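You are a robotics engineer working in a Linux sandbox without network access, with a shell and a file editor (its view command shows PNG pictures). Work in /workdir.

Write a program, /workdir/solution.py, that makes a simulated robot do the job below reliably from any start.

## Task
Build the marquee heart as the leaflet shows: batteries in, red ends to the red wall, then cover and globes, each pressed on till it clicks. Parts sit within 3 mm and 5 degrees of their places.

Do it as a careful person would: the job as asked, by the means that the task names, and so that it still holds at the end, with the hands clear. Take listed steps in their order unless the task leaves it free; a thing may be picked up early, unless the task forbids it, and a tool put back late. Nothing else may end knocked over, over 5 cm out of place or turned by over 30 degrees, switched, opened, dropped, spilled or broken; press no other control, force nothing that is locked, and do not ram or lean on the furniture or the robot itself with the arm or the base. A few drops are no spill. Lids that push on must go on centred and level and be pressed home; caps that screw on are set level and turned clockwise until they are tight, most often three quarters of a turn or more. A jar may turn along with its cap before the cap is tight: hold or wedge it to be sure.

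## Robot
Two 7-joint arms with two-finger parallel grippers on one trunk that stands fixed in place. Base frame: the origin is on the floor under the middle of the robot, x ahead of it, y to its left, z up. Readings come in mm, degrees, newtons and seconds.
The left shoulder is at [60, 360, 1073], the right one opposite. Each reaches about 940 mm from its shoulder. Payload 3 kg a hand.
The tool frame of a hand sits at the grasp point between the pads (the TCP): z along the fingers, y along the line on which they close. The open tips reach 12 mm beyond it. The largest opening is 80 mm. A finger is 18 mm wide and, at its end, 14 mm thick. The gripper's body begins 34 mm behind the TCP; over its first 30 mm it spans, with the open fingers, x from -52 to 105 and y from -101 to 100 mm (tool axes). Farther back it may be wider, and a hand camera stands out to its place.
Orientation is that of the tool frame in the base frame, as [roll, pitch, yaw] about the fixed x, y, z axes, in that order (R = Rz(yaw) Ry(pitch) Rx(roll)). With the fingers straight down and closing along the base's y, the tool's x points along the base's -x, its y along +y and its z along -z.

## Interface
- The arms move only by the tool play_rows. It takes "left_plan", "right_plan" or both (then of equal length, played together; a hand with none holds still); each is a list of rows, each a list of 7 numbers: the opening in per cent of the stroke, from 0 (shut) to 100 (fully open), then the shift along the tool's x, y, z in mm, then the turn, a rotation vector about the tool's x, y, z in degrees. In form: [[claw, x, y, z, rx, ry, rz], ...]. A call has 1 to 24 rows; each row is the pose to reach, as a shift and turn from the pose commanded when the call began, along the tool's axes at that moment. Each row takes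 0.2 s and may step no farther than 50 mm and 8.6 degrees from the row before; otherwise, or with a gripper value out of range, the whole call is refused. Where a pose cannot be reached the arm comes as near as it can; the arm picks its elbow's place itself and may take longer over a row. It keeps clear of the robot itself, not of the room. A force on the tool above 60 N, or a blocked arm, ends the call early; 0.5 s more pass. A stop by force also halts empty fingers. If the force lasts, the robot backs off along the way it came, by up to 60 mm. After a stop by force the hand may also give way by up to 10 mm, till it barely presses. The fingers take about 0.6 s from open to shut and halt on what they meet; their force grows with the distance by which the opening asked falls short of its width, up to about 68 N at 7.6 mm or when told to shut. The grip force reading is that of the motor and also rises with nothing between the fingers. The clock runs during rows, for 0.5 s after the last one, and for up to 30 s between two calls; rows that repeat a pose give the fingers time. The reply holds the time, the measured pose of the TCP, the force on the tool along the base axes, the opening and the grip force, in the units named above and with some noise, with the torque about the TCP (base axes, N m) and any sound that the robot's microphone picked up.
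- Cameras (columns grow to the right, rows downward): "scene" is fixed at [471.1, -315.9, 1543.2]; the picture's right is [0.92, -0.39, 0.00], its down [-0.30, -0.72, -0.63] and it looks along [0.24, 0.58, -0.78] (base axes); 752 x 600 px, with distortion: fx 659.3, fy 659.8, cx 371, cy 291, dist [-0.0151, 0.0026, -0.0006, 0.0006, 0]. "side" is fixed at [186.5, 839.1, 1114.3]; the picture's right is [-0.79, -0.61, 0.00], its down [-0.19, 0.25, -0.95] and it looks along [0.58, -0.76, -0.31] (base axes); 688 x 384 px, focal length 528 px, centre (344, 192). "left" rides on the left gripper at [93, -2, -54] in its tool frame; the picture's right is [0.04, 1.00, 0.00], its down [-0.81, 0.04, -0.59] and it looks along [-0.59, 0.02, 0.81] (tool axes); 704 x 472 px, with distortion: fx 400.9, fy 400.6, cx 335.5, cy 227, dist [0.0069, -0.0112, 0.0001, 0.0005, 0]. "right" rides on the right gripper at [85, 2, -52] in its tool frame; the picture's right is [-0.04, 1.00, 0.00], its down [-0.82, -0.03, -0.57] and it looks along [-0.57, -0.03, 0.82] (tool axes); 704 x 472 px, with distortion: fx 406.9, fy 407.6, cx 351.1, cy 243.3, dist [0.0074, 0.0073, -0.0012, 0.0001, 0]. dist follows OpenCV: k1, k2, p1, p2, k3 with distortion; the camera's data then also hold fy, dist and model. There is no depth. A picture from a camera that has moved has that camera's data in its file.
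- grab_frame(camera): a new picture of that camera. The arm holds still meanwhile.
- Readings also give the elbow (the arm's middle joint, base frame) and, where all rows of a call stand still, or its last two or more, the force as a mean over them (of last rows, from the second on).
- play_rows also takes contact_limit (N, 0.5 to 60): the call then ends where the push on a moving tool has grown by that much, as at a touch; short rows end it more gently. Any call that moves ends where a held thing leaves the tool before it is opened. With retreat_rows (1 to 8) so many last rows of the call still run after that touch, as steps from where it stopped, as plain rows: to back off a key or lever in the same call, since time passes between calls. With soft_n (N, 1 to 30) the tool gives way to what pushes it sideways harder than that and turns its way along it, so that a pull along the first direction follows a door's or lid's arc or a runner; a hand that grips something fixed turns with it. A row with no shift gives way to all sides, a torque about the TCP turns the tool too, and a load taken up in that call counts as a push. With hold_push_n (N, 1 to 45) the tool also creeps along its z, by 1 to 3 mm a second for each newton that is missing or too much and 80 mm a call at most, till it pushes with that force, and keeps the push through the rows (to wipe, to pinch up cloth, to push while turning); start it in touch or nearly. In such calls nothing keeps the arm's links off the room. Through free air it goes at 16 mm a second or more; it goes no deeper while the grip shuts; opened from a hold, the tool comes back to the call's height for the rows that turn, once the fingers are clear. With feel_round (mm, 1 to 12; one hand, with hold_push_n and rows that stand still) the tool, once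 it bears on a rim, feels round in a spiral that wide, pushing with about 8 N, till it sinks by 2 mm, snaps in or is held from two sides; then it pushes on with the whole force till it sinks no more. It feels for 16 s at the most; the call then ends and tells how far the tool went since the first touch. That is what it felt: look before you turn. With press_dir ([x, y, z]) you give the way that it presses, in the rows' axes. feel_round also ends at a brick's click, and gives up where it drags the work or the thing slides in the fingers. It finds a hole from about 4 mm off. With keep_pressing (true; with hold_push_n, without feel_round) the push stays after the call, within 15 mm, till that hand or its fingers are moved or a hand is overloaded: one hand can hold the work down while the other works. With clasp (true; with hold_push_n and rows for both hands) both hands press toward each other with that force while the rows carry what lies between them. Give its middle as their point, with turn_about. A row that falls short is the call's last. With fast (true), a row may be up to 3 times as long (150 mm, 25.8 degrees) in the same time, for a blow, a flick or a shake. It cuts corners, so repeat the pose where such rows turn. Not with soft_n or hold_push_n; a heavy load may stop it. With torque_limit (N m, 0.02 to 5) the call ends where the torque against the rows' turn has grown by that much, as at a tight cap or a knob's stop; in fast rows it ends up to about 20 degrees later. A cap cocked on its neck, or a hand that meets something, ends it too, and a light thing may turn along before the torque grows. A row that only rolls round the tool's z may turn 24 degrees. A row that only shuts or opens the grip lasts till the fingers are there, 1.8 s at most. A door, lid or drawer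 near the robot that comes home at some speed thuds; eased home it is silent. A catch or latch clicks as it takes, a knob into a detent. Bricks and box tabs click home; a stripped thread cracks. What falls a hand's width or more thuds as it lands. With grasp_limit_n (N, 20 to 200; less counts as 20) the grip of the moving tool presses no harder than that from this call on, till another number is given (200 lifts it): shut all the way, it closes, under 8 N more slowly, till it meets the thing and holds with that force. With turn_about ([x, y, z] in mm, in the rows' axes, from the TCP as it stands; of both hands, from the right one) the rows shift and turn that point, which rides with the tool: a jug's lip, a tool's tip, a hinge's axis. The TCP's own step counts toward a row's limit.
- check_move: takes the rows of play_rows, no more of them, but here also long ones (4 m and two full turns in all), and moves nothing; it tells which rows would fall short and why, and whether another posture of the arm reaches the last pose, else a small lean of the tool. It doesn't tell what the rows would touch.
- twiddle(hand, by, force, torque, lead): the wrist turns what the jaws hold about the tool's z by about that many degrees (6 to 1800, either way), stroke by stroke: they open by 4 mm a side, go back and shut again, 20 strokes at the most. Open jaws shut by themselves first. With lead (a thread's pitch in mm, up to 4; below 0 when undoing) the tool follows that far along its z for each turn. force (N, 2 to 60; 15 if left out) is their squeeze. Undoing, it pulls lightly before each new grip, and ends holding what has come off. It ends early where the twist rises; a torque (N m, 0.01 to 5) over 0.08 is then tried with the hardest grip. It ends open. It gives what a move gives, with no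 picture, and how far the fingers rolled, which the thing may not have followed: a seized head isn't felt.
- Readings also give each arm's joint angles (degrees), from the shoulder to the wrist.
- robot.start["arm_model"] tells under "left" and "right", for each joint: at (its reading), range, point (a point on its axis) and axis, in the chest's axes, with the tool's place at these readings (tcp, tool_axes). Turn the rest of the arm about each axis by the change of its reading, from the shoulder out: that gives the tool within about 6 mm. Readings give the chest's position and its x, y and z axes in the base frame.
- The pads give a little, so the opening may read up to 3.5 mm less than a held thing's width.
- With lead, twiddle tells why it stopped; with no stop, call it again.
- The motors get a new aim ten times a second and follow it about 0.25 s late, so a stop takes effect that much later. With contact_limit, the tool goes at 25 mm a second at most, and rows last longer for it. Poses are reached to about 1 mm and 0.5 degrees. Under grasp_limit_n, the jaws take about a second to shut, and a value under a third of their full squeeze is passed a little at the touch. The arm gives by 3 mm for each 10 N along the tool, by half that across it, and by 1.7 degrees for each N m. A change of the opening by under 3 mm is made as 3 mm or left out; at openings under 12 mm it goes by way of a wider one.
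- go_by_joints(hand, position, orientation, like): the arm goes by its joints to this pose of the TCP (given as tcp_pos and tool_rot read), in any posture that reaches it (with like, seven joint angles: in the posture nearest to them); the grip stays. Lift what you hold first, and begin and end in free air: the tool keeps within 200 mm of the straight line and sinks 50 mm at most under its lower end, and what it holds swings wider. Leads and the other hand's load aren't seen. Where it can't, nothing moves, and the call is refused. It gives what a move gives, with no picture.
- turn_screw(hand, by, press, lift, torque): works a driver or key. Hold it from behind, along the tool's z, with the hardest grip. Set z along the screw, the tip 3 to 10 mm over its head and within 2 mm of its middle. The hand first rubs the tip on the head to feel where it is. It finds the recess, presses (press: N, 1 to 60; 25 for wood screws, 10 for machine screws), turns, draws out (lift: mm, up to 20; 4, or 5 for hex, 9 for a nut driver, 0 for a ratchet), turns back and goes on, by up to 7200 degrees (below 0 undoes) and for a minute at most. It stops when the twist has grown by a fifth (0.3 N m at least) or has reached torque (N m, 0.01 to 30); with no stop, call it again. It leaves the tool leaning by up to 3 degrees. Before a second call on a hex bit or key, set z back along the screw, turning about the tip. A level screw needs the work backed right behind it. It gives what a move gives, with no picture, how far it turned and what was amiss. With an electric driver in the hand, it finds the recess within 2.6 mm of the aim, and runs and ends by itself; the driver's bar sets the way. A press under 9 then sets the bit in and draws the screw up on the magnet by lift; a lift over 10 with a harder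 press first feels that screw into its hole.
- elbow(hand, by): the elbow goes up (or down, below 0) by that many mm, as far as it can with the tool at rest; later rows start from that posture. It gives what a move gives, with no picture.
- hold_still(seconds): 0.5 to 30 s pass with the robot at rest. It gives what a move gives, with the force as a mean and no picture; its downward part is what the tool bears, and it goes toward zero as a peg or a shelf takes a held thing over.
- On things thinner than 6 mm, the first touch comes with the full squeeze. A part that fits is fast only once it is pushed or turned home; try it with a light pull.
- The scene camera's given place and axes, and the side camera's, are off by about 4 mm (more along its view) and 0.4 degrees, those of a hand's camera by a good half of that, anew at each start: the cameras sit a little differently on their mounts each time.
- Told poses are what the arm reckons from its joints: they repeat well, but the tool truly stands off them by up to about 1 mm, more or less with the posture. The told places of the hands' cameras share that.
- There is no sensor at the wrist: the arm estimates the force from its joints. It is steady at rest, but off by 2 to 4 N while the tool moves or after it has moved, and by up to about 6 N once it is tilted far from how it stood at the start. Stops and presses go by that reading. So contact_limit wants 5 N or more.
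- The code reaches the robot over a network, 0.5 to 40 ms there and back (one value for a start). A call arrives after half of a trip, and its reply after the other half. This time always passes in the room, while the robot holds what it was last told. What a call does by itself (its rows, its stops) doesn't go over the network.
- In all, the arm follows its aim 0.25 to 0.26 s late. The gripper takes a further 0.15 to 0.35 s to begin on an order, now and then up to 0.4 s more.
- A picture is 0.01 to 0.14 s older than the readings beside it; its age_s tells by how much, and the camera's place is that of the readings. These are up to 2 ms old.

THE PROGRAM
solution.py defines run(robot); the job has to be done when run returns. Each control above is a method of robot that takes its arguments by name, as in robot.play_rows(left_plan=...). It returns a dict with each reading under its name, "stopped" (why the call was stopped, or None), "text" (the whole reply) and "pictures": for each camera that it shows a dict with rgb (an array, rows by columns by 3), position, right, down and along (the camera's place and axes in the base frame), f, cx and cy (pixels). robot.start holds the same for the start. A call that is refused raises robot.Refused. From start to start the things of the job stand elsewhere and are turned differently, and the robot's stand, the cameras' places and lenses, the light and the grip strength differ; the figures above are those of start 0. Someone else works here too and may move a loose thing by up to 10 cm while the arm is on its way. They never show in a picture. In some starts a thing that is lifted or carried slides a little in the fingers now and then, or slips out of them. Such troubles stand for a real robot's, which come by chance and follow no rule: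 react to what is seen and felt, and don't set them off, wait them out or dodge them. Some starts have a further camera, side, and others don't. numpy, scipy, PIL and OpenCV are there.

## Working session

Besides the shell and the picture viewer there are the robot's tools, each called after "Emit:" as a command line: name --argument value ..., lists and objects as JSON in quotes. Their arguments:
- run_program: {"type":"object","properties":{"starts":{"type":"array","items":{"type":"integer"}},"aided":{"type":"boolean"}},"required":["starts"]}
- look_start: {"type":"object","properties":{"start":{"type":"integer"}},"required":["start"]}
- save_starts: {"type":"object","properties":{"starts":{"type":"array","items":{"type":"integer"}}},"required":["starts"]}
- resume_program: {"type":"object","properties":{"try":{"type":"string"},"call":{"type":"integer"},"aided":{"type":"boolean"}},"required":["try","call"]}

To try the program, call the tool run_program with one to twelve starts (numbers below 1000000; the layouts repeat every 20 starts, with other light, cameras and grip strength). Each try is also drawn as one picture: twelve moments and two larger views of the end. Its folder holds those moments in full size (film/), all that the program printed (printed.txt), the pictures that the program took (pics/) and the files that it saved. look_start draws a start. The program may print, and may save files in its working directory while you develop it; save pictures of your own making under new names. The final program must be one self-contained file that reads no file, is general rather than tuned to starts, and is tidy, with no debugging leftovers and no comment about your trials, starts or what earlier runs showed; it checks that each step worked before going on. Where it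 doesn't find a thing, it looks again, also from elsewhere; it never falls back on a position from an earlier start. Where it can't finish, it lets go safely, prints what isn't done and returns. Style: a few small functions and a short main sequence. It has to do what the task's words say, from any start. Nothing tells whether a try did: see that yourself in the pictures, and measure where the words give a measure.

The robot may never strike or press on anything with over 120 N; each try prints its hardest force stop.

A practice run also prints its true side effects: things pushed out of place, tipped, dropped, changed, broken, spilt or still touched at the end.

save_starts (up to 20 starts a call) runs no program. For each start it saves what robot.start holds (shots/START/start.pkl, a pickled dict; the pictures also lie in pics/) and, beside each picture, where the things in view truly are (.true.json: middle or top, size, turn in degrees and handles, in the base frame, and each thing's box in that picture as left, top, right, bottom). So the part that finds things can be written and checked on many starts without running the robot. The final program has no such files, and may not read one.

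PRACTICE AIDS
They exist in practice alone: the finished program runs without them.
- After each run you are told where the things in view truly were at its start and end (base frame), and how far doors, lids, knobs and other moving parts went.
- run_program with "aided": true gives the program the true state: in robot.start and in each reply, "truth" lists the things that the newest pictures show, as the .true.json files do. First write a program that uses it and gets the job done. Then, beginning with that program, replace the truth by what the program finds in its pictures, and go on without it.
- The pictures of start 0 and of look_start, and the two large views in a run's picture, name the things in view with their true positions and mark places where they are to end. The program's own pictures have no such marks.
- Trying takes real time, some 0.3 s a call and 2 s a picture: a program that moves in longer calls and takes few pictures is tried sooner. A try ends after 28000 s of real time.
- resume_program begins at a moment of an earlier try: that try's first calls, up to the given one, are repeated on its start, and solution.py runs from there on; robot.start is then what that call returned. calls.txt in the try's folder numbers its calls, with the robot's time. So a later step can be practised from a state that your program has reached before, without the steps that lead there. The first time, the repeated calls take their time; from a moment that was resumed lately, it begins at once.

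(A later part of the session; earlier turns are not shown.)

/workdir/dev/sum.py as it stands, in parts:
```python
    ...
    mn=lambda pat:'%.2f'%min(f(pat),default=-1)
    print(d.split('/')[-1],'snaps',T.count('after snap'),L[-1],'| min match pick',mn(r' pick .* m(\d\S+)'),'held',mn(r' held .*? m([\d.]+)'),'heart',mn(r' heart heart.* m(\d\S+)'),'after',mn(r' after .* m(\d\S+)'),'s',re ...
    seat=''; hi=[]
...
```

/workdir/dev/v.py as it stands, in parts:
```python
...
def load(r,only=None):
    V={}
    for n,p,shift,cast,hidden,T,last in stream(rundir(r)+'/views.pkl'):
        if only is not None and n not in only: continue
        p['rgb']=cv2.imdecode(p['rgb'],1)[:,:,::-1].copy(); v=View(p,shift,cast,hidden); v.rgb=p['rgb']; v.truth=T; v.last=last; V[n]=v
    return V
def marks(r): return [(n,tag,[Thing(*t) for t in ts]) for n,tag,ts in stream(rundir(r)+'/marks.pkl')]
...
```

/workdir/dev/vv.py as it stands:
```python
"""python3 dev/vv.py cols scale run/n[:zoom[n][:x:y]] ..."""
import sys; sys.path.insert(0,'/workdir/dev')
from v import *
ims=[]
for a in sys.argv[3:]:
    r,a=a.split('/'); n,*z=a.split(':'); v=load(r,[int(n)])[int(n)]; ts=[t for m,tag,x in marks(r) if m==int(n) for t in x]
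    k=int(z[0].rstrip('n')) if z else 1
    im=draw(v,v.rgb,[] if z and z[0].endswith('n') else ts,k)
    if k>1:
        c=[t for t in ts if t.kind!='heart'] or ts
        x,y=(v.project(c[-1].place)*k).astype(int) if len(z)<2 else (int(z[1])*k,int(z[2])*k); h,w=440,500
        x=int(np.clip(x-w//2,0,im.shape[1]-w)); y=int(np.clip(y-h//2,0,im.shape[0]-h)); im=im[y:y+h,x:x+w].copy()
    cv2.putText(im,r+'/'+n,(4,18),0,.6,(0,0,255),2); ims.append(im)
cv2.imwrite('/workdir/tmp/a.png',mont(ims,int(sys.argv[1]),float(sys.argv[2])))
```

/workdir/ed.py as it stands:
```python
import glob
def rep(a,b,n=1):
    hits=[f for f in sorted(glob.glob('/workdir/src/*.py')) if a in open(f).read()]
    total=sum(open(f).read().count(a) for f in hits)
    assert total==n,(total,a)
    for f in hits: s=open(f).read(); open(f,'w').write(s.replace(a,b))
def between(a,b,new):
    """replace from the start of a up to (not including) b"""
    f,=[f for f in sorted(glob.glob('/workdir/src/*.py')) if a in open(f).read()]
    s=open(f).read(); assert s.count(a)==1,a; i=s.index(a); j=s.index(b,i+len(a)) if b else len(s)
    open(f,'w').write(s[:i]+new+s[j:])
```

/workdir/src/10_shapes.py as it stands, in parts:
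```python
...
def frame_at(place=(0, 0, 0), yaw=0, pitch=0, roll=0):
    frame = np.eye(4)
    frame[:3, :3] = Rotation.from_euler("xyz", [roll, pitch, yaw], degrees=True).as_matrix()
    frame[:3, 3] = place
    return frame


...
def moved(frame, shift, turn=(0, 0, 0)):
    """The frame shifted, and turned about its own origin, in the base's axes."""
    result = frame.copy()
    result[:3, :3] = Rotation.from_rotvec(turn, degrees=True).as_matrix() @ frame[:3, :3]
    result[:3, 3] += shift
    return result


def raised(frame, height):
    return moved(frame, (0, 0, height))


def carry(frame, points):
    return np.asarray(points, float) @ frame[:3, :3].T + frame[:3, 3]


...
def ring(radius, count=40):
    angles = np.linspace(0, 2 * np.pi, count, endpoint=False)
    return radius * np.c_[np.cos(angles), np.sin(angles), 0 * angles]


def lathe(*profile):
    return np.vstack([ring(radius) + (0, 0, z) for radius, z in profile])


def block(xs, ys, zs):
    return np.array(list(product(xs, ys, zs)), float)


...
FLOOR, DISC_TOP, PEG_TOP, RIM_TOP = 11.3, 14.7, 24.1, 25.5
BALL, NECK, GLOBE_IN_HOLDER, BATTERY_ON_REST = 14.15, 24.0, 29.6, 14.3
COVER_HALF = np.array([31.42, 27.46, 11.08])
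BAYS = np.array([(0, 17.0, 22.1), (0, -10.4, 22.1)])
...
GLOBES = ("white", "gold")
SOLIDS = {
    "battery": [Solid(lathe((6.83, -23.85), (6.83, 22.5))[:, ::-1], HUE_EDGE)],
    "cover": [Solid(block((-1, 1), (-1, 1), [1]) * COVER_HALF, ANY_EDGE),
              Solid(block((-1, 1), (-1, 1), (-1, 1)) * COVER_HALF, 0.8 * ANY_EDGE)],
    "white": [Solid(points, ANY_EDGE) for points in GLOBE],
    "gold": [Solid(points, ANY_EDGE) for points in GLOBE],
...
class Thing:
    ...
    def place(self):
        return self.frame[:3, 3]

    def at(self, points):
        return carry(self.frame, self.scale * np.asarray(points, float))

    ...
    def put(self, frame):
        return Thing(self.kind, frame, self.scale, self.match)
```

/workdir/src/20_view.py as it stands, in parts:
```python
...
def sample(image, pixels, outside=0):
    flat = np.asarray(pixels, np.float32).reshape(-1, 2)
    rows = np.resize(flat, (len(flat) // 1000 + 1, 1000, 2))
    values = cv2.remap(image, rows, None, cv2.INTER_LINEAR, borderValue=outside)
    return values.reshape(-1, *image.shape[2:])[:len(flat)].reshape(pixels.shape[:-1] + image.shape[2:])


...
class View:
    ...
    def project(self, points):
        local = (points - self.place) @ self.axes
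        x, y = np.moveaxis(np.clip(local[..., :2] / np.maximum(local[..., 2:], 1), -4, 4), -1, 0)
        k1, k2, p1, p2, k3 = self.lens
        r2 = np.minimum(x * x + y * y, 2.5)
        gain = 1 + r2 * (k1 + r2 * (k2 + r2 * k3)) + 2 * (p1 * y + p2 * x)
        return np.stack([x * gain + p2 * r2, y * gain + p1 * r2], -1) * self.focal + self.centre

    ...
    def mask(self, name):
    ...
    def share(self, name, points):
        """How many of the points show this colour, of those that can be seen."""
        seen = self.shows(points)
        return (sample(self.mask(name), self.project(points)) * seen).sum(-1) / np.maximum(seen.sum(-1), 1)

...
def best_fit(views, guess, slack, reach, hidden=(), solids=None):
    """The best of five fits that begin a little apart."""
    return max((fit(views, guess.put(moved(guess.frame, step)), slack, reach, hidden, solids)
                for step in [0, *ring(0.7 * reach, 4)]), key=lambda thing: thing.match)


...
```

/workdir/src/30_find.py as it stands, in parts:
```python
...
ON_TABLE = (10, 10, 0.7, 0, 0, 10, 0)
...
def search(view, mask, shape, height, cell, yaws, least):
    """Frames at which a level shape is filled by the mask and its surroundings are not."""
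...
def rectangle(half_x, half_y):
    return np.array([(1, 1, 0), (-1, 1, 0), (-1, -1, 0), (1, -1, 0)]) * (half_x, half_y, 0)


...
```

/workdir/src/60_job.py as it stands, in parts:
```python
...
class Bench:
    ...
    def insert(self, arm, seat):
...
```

```bash
cd /workdir && grep -E "^c1(5[89]|6[0-3]|7[0-3]) " runs/009_start107/moves.txt | cut -c1-170; grep -h " held " runs/009_start107/notes.txt | sed 's/ y.* m/ m/; s/err.*free//' | cut -c10-150; python3 dev/vv.py 3 .75 107/28:3 111/11 108/36:3 111/28:2 107/27:3 113/22:2
```

```text
c158 t188.9 r 7 [0.00 -4.9 0.25 11.2 0.44 -0.20 0.35] {'contact_limit': 10} -> [695.1 150.2 788.3] [-180.0 -24.1 25.1] [1.00 1.5 -0.30] 26.6 j7 -141.3 stopped in row 6 (r
c159 t190.0 r 3 [0.00 -3.1 0.35 4.3 -0.07 -0.30 -0.03]  -> [694.3 150.0 787.8] [-179.8 -24.4 25.1] [0.70 2.7 5.6] 26.6 j7 -140.9  
c160 t191.2 r 3 [0.00 -3.3 0.36 4.7 -0.07 -0.30 -0.03]  -> [693.6 148.3 780.6] [-179.8 -23.9 25.1] [1.10 2.2 6.2] 26.6 j7 -141.2  
c161 t192.7 r 5 [0.00 -6.0 0.38 10.9 -0.07 -0.30 -0.03]  -> [693.8 148.5 780.5] [-179.8 -24.0 24.9] [-3.3 -1.6 24.9] 26.6 j7 -141.1  
c162 t194.9 r 8 [0.00 11.1 -1.32 -15.6 0.25 1.10 0.11]  -> [695.4 149.8 781.7] [-179.6 -23.9 24.7] [0.60 1.20 -6.1] 26.6 j7 -141.2  
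c163 t196.6 r 1 [42.6 -0.00 0.00 0.00 0.00 0.00 0.00]  -> [695.6 150.0 782.2] [-179.5 -24.0 24.7] [1.00 1.20 -1.10] 33.6 j7 -141.2  
c170 t204.9 r 3 [0.00 -3.1 0.35 4.4 -0.07 -0.30 -0.03]  -> [693.4 149.1 799.9] [179.8 -24.0 25.1] [0.80 1.10 22.7] 0.00 j7 -141.0  
c171 t206.1 r 3 [0.00 -3.1 0.34 4.4 -0.07 -0.30 -0.03]  -> [692.7 149.0 799.5] [179.9 -24.3 25.0] [0.00 0.60 29.1] 0.00 j7 -140.6  
c172 t207.7 r 3 [0.00 -3.2 0.34 4.6 -0.07 -0.30 -0.03]  -> [691.9 149.6 799.0] [-180.0 -24.3 25.1] [0.30 1.00 4.5] 10.1 j7 -140.5 stopped in row 3 (right hand): the force
c173 t208.6 r 2 [0.00 2.2 -0.25 -3.0 0.05 0.22 0.02]  -> [692.1 149.6 801.8] [180.0 -24.1 25.1] [0.70 1.7 1.7] 0.00 j7 -140.8  
eld [-0.98 0.01 9.4] [-0.75 0.01 1.10] battery[788.3 116.4 800.4] m1.00  1.9 1.00 12.5 #12
eld [-3.2 -0.33 11.5] [-2.2 -0.34 2.1] battery[786.2 114.8 770.7] m0.86  -0.31 0.94 12.5 #13
eld [-0.60 0.01 8.7] [-0.86 0.01 0.72] battery[763.0 127.2 800.8] m1.00  1.8 1.00 12.5 #17
eld [0.10 0.28 8.1] [0.70 0.27 -0.58] battery[762.8 129.1 773.5] m1.00  1.19 1.00 12.5 #18
 held [-0.40 0.02 8.4] [-0.38 0.02 -0.98] cover[777.4 122.6 802.6] m0.87 up[0.64 -0.21 10.0]  -0.13 0.86 63.8 #22
 held [-0.47 0.30 8.3] [-0.06 0.28 -0.14] cover[780.0 122.3 780.7] m0.77 up[0.62 -0.31 10.0]  0.02 0.77 63.8 #23
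 held [2.4 -0.08 5.6] [1.9 -0.08 0.75] white[701.1 152.2 818.6] m0.77  -5.9 0.87 26.6 #27
 held [1.9 0.02 5.8] [-0.48 0.10 0.16] white[698.2 150.3 788.1] m0.80  -9.0 0.95 26.6 #28
 held [1.22 -0.08 5.2] [0.92 -0.08 -0.14] white[774.7 13.9 819.2] m1.00  -0.03 1.00 26.6 #32
 held [0.78 -0.21 5.6] [-0.44 -0.12 0.42] white[774.9 12.9 788.5] m0.96  0.03 0.96 26.6 #33
 held [0.23 0.49 7.2] [-0.11 0.49 0.65] white[837.3 102.8 818.5] m1.00  -0.39 1.00 26.4 #37
 held [1.43 0.06 5.9] [1.20 -0.42 -1.28] white[836.7 103.5 791.2] m1.00  0.81 1.00 26.4 #38
 held [-0.06 0.02 5.4] [-0.25 0.02 0.12] white[844.7 213.1 819.6] m1.00  0.18 1.00 26.9 #42
 held [-1.02 0.06 5.8] [-0.96 0.03 0.30] white[844.6 212.8 788.8] m1.00  0.03 1.00 26.9 #43
 held [1.13 0.15 5.5] [1.5 0.15 -0.61] gold[735.9 80.5 818.7] m1.00  -0.06 0.99 26.9 #47
 held [0.51 -0.12 5.6] [-0.62 -0.27 0.14] gold[734.8 80.2 788.9] m0.99  -0.02 0.99 26.9 #48
 held [0.08 0.33 6.1] [0.09 0.33 -0.66] gold[842.4 33.5 818.1] m1.00  0.15 1.00 26.6 #52
 held [-1.31 0.08 7.7] [-1.39 -0.25 1.6] gold[842.6 34.2 788.1] m1.00  -0.18 1.00 26.6 #53
 held [-0.98 0.25 7.0] [-0.79 0.25 0.73] gold[886.6 156.7 817.4] m1.00  0.09 1.00 26.9 #57
 held [-1.02 0.15 7.0] [-0.05 -0.10 -0.01] gold[885.6 156.5 789.1] m1.00  0.01 1.00 26.9 #58
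 held [-1.08 0.07 6.0] [-0.77 0.07 0.44] gold[772.5 186.8 817.8] m1.00  0.29 0.98 27.1 #62
 held [-1.03 0.30 5.9] [0.04 0.23 -0.11] gold[774.4 186.0 789.8] m0.98  0.08 1.00 27.1 #63
```

View /workdir/tmp/a.png

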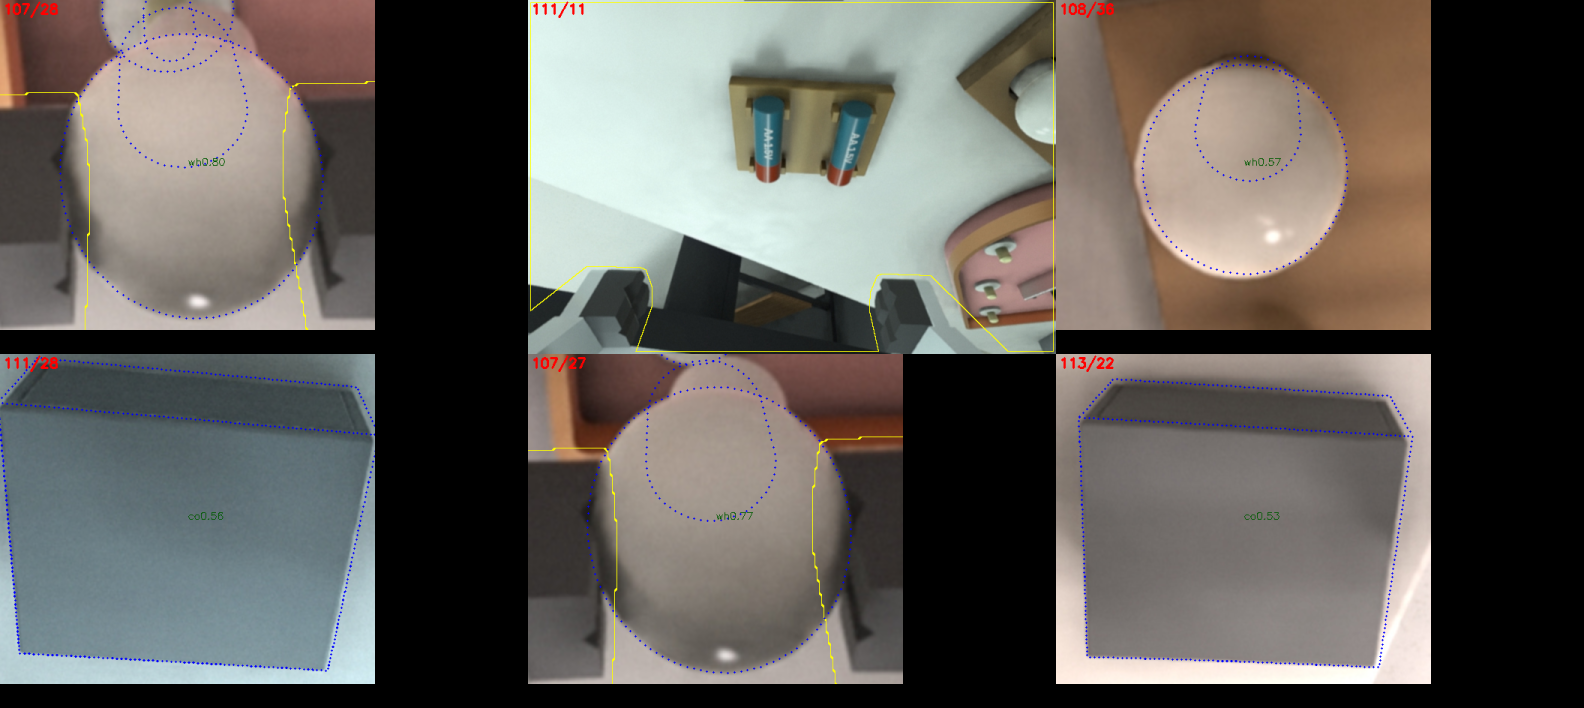

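```bash
cd /workdir && cat > dev/t8.py <<'E'
import sys; sys.path.insert(0,'dev')
from v import *
N={'heart':'marquee heart','cover':'battery cover','white':'white globe','gold':'gold globe','battery':'battery'}
for r in (1,2,3,5,6,100,107,108,109,110,111,112,113):
    V=load(r); M=marks(r); R={}; seen=set()
    H=[t for v in V.values() for t in v.truth if t['name']=='marquee heart'][0]; sc=H['size'][0]/265
    for n,tag,ts in M:
        if tag not in('pick','heart','after') or not ts: continue
        t=ts[0]; v=V[n]; T=[x for x in v.truth if x['name']==N[t.kind]]
        if not T: continue
        x=min(T,key=lambda x:norm(t.place[:2]-x['centre'][:2]))
        if norm(t.place[:2]-x['centre'][:2])>6: continue
        z=x['centre'][2]+sc*{'heart':-12.75,'white':4.93,'gold':4.93}.get(t.kind,0); ray=t.place-v.place
        g=best_fit([v],Thing(t.kind,moved(t.frame,ray*(z-t.place[2])/ray[2]),sc),(5,5,0,0,0,2*(t.kind not in GLOBES),.05),1.5,solids=None if t.kind=='heart' else SOLIDS[t.kind][:1])
        if g.match>.8: R.setdefault(t.kind[0]+tag[0],[]).append((g.scale/sc-1)*100)
    print(r,'true %.3f meas %.3f'%(sc,M[0][2][0].scale),*[f'{k}:{np.median(x):+.1f}~{np.std(x):.1f}' for k,x in sorted(R.items())])
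E
python3 dev/t8.py; awk '$5=="[0.00" {w=$0; sub(/ j7.*/,"",w); n=split(w,a," "); if(a[n]>0.05 && a[n]<11) print FILENAME,$1,a[n]}' runs/00[89]*/moves.txt | head; python3 - <<'E'
import sys; sys.path.insert(0,'dev')
from v import *
V=load(107,[27,28,29,64])
for n,v in V.items(): print(n,[t for t in v.truth if t['name']=='white globe' and t['centre'][0]<710][:1])
E
```

```text
1 true 1.034 meas 1.037 ba:+0.5~0.7 bp:-1.2~0.2 ca:-0.6~0.0 cp:-0.3~0.3 ga:-0.2~0.3 gp:+1.0~0.9 hh:+0.1~0.2 wa:+1.5~0.2 wp:+1.6~1.0
2 true 1.030 meas 1.027 ba:+1.0~0.4 bp:-0.9~0.3 ca:-0.7~0.0 cp:-0.4~0.0 ga:+0.6~0.4 gp:+1.0~0.4 hh:+0.8~0.2 wa:+1.4~0.5 wp:+1.4~0.4
3 true 1.042 meas 1.039 ba:-4.3~0.0 bp:-1.6~0.3 ca:-0.7~0.0 cp:-1.2~0.2 ga:-0.2~0.5 gp:+0.8~0.4 hh:-0.3~0.3 wa:+1.8~0.3 wp:+1.6~0.2
5 true 1.030 meas 1.027 ba:+1.7~0.0 bp:-0.4~0.2 ca:-0.2~0.0 cp:-1.0~0.2 ga:+1.5~0.2 gp:+1.6~0.9 hh:+0.2~0.2 wa:+1.7~0.1 wp:+1.5~0.1
6 true 1.023 meas 1.016 ba:+1.6~0.0 bp:-0.5~0.3 ca:-1.6~0.0 cp:-1.6~0.3 ga:-0.0~0.7 gp:+0.7~0.7 hh:-0.4~0.4 wa:+1.3~0.4 wp:+1.3~0.3
100 true 1.004 meas 1.004 ba:-3.3~0.2 bp:-1.8~0.5 ca:-1.2~0.0 cp:-1.0~0.4 ga:-0.9~0.5 gp:+1.1~1.0 hh:-0.2~0.3 wa:+1.6~0.3 wp:+1.1~0.1
107 true 1.030 meas 1.028 ba:+2.1~0.1 bp:-1.6~0.1 ca:-0.9~0.0 cp:-1.0~0.3 ga:-0.3~0.2 gp:+1.4~0.2 hh:+0.1~0.2 wa:+1.1~0.2 wp:+1.7~0.2
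108 true 1.042 meas 1.049 ba:-0.6~0.0 bp:-0.9~0.4 ca:-0.1~0.0 cp:+0.6~0.9 hh:+0.5~0.5 wa:+1.4~0.1 wp:+1.9~0.4
109 true 1.004 meas 0.998 bp:-1.3~0.2 ca:-1.0~0.0 cp:-0.8~0.4 ga:+0.5~0.7 gp:-0.8~1.0 hh:-0.5~0.2 wa:+1.5~0.1 wp:+0.9~0.3
110 true 1.034 meas 1.032 ba:+2.9~0.7 bp:-1.1~0.2 ca:-0.3~0.0 cp:-0.8~0.3 ga:-0.3~0.7 gp:+1.1~0.5 hh:+0.2~0.2 wa:+1.6~0.1 wp:+1.2~0.1
111 true 0.992 meas 0.993 bp:-1.3~0.3 cp:-1.2~0.5 hh:+0.0~0.1
112 true 1.053 meas 1.052 ba:+1.0~0.0 bp:-1.6~0.1 ca:-0.5~0.0 cp:+0.1~0.4 ga:+0.3~0.4 gp:+0.7~0.4 hh:+0.1~0.5 wa:+2.1~0.5 wp:+1.8~0.5
113 true 0.985 meas 0.983 ba:-2.8~2.6 bp:-0.8~0.8 cp:-1.0~0.2 hh:+1.1~0.2
runs/009_start107/moves.txt c172 10.1
27 [{'name': 'white globe', 'centre': [701.0, 152.0, 813.0], 'size': [29.0, 29.0, 39.0], 'yaw': -22.0, 'tilt': 8, 'foot_top_z': [791.0, 835.0]}]
28 [{'name': 'white globe', 'centre': [698.0, 150.0, 783.0], 'size': [29.0, 29.0, 39.0], 'yaw': -23.0, 'tilt': 8, 'foot_top_z': [761.0, 805.0]}]
29 [{'name': 'white globe', 'centre': [702.0, 150.0, 769.0], 'size': [29.0, 29.0, 39.0], 'yaw': -21.0, 'tilt': 0, 'foot_top_z': [749.0, 788.0]}]
64 [{'name': 'white globe', 'centre': [705.0, 150.0, 769.0], 'size': [29.0, 29.0, 39.0], 'yaw': -21.0, 'tilt': 0, 'foot_top_z': [749.0, 788.0]}]
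```

```bash
cd /workdir && python3 - <<'E'
from ed import *
rep("= 14.15, 24.0, 29.6, 14.3","= 14.33, 24.0, 29.6, 14.3")
rep("[31.42, 27.46, 11.08]","[31.2, 27.25, 11.08]")
rep("lathe((6.83, -23.85), (6.83, 22.5))","lathe((6.77, -23.65), (6.77, 22.3))")
E
cat > dev/t9.py <<'E'
import sys; sys.path.insert(0,'dev')
from v import *
np.set_printoptions(precision=2)
N={'heart':'marquee heart','cover':'battery cover','white':'white globe','gold':'gold globe','battery':'battery'}
REST={"battery": BATTERY_ON_REST, "cover": COVER_HALF[2], "white": GLOBE_IN_HOLDER, "gold": GLOBE_IN_HOLDER}
E={}
for r in (1,2,3,5,6,100,107,108,109,110,111,112,113):
    V=load(r); M=marks(r)
    for i,(n,tag,ts) in enumerate(M):
        if tag in('heart','measured'): heart=ts[0]
        if tag!='near' or not ts: continue
        t=ts[0]; vs=[V[n],V[n+1]]; T=[x for v in vs for x in v.truth if x['name']==N[t.kind]]
        if not T: continue
        x=min(T,key=lambda x:norm(t.place[:2]-x['centre'][:2])); p=np.array(x['centre'])+(0,0,4.93*heart.scale*(t.kind in GLOBES))
        if norm(p-t.place)>10: continue
        ray=t.place-vs[0].place; t=t.put(moved(t.frame,ray*(heart.at((0,0,REST[t.kind]))[2]-t.place[2])/ray[2])); yw=5*(t.kind not in GLOBES); S=SOLIDS[t.kind][:1]
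        for name,g in dict(two1=best_fit(vs,t,(5,5,1,0,0,yw,0),1.5,solids=S),two03=best_fit(vs,t,(5,5,.3,0,0,yw,0),1.5,solids=S),one03=best_fit(vs[1:],t,(5,5,.3,0,0,yw,0),1.5,solids=S),two03r1=best_fit(vs,t,(5,5,.3,0,0,yw,0),.8,solids=S),twofull=best_fit(vs,t,(5,5,.3,0,0,yw,0),1.5)).items():
            E.setdefault((t.kind,name),[]).append([*(g.place-p),g.match])
for k in sorted(E):
    e=np.array(E[k]); print(k,len(e),'mean',e.mean(0),'sd',e.std(0)[:3],'max',abs(e).max(0)[:3],'min m %.2f'%e[:,3].min())
E
python3 dev/t9.py; python3 - <<'E'
import sys; sys.path.insert(0,'/workdir/dev')
from v import *
v=load(111,[11])[11]; heart=marks(111)[0][2][0]
height = heart.at((0, 0, BATTERY_ON_REST))[2] + 4
for frame in search(v, v.mask("teal"), rectangle(16, 6.5), height, 1.5, range(0, 180, 10), 0.3):
    ends = [frame @ frame_at(yaw=yaw) @ frame_at((7, 0, 0)) for yaw in (0, 180)]
    print(frame[:3,3],[(v.share("red", carry(end, ring(4) + (16, 0, 0))),sample(v.red,v.project(carry(end, block(range(8,32,3),[0],[0])))),best_fit([v], Thing("battery", raised(end, -4), heart.scale), ON_TABLE, 4).match) for end in ends])
E
```

```text
('battery', 'one03') 26 mean [-0.19  0.37  0.5   0.94] sd [0.54 1.04 0.78] max [1.17 2.35 2.27] min m 0.80
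('battery', 'two03') 26 mean [-0.17  0.42  0.5   0.91] sd [0.53 1.06 0.75] max [1.12 2.67 2.3 ] min m 0.54
('battery', 'two03r1') 26 mean [-0.22  0.39  0.5   0.91] sd [0.5  1.06 0.75] max [1.12 2.67 2.3 ] min m 0.49
('battery', 'two1') 26 mean [-0.19  0.34  0.22  0.92] sd [0.5  0.93 0.68] max [1.11 2.38 1.84] min m 0.63
('battery', 'twofull') 26 mean [-0.17  0.42  0.5   0.91] sd [0.53 1.06 0.75] max [1.12 2.67 2.3 ] min m 0.54
('cover', 'one03') 17 mean [ 0.32 -0.3   0.27  0.89] sd [0.64 0.81 0.43] max [1.63 1.66 1.25] min m 0.73
('cover', 'two03') 17 mean [ 0.28 -0.37  0.25  0.87] sd [0.6  0.86 0.41] max [1.49 1.66 1.14] min m 0.70
('cover', 'two03r1') 17 mean [ 0.28 -0.37  0.24  0.87] sd [0.6  0.86 0.41] max [1.48 1.67 1.14] min m 0.70
('cover', 'two1') 17 mean [ 0.23 -0.38  0.22  0.88] sd [0.68 0.82 0.59] max [1.72 1.62 1.4 ] min m 0.68
('cover', 'twofull') 17 mean [ 0.32 -0.37  0.28  0.84] sd [0.64 0.8  0.46] max [1.71 1.61 1.27] min m 0.69
('gold', 'one03') 40 mean [ 0.19 -0.1   0.22  0.91] sd [0.54 0.74 0.54] max [1.61 1.74 1.54] min m 0.72
('gold', 'two03') 40 mean [ 0.26 -0.04  0.25  0.89] sd [0.56 0.72 0.55] max [1.58 1.63 1.62] min m 0.71
('gold', 'two03r1') 40 mean [ 0.29 -0.04  0.26  0.89] sd [0.55 0.72 0.55] max [1.58 1.63 1.62] min m 0.65
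('gold', 'two1') 40 mean [ 0.14 -0.03 -0.04  0.91] sd [0.56 0.74 0.7 ] max [1.63 1.74 2.15] min m 0.69
('gold', 'twofull') 40 mean [ 0.31 -0.04  0.27  0.89] sd [0.57 0.72 0.56] max [1.6  1.63 1.59] min m 0.71
('white', 'one03') 45 mean [0.15 0.19 0.22 0.95] sd [0.64 0.81 0.7 ] max [1.75 2.09 1.53] min m 0.73
('white', 'two03') 45 mean [0.28 0.19 0.24 0.93] sd [0.64 0.9  0.74] max [1.58 3.23 1.8 ] min m 0.56
('white', 'two03r1') 45 mean [0.28 0.19 0.24 0.93] sd [0.64 0.9  0.74] max [1.58 3.21 1.8 ] min m 0.59
('white', 'two1') 45 mean [0.32 0.17 0.49 0.93] sd [0.54 0.76 0.5 ] max [1.31 1.89 1.32] min m 0.67
('white', 'twofull') 45 mean [0.29 0.19 0.24 0.93] sd [0.64 0.9  0.76] max [1.62 3.2  1.82] min m 0.61
[702.  170.1 757. ] [(np.float64(0.0), array([-0.5, -0.5,  0.1,  0.2,  0.1,  0. ,  0. , -0. ], dtype=float32), np.float64(0.6990291262135923)), (np.float64(0.35703125), array([-0.2, -0.3, -0.3,  0.3,  0.4,  0.4,  0.4,  0.1], dtype=float32), np.float64(0.9247311827956989))]
[684.  204.6 757. ] [(np.float64(0.0), array([-0.5,  0. ,  0.2,  0.2,  0. ,  0. , -0. , -0. ], dtype=float32), np.float64(0.6116504854368932)), (np.float64(0.1835205078125), array([-0.1, -0. , -0.1, -0.1,  0.2,  0.2,  0.3,  0.2], dtype=float32), np.float64(0.8602150537634409))]
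```

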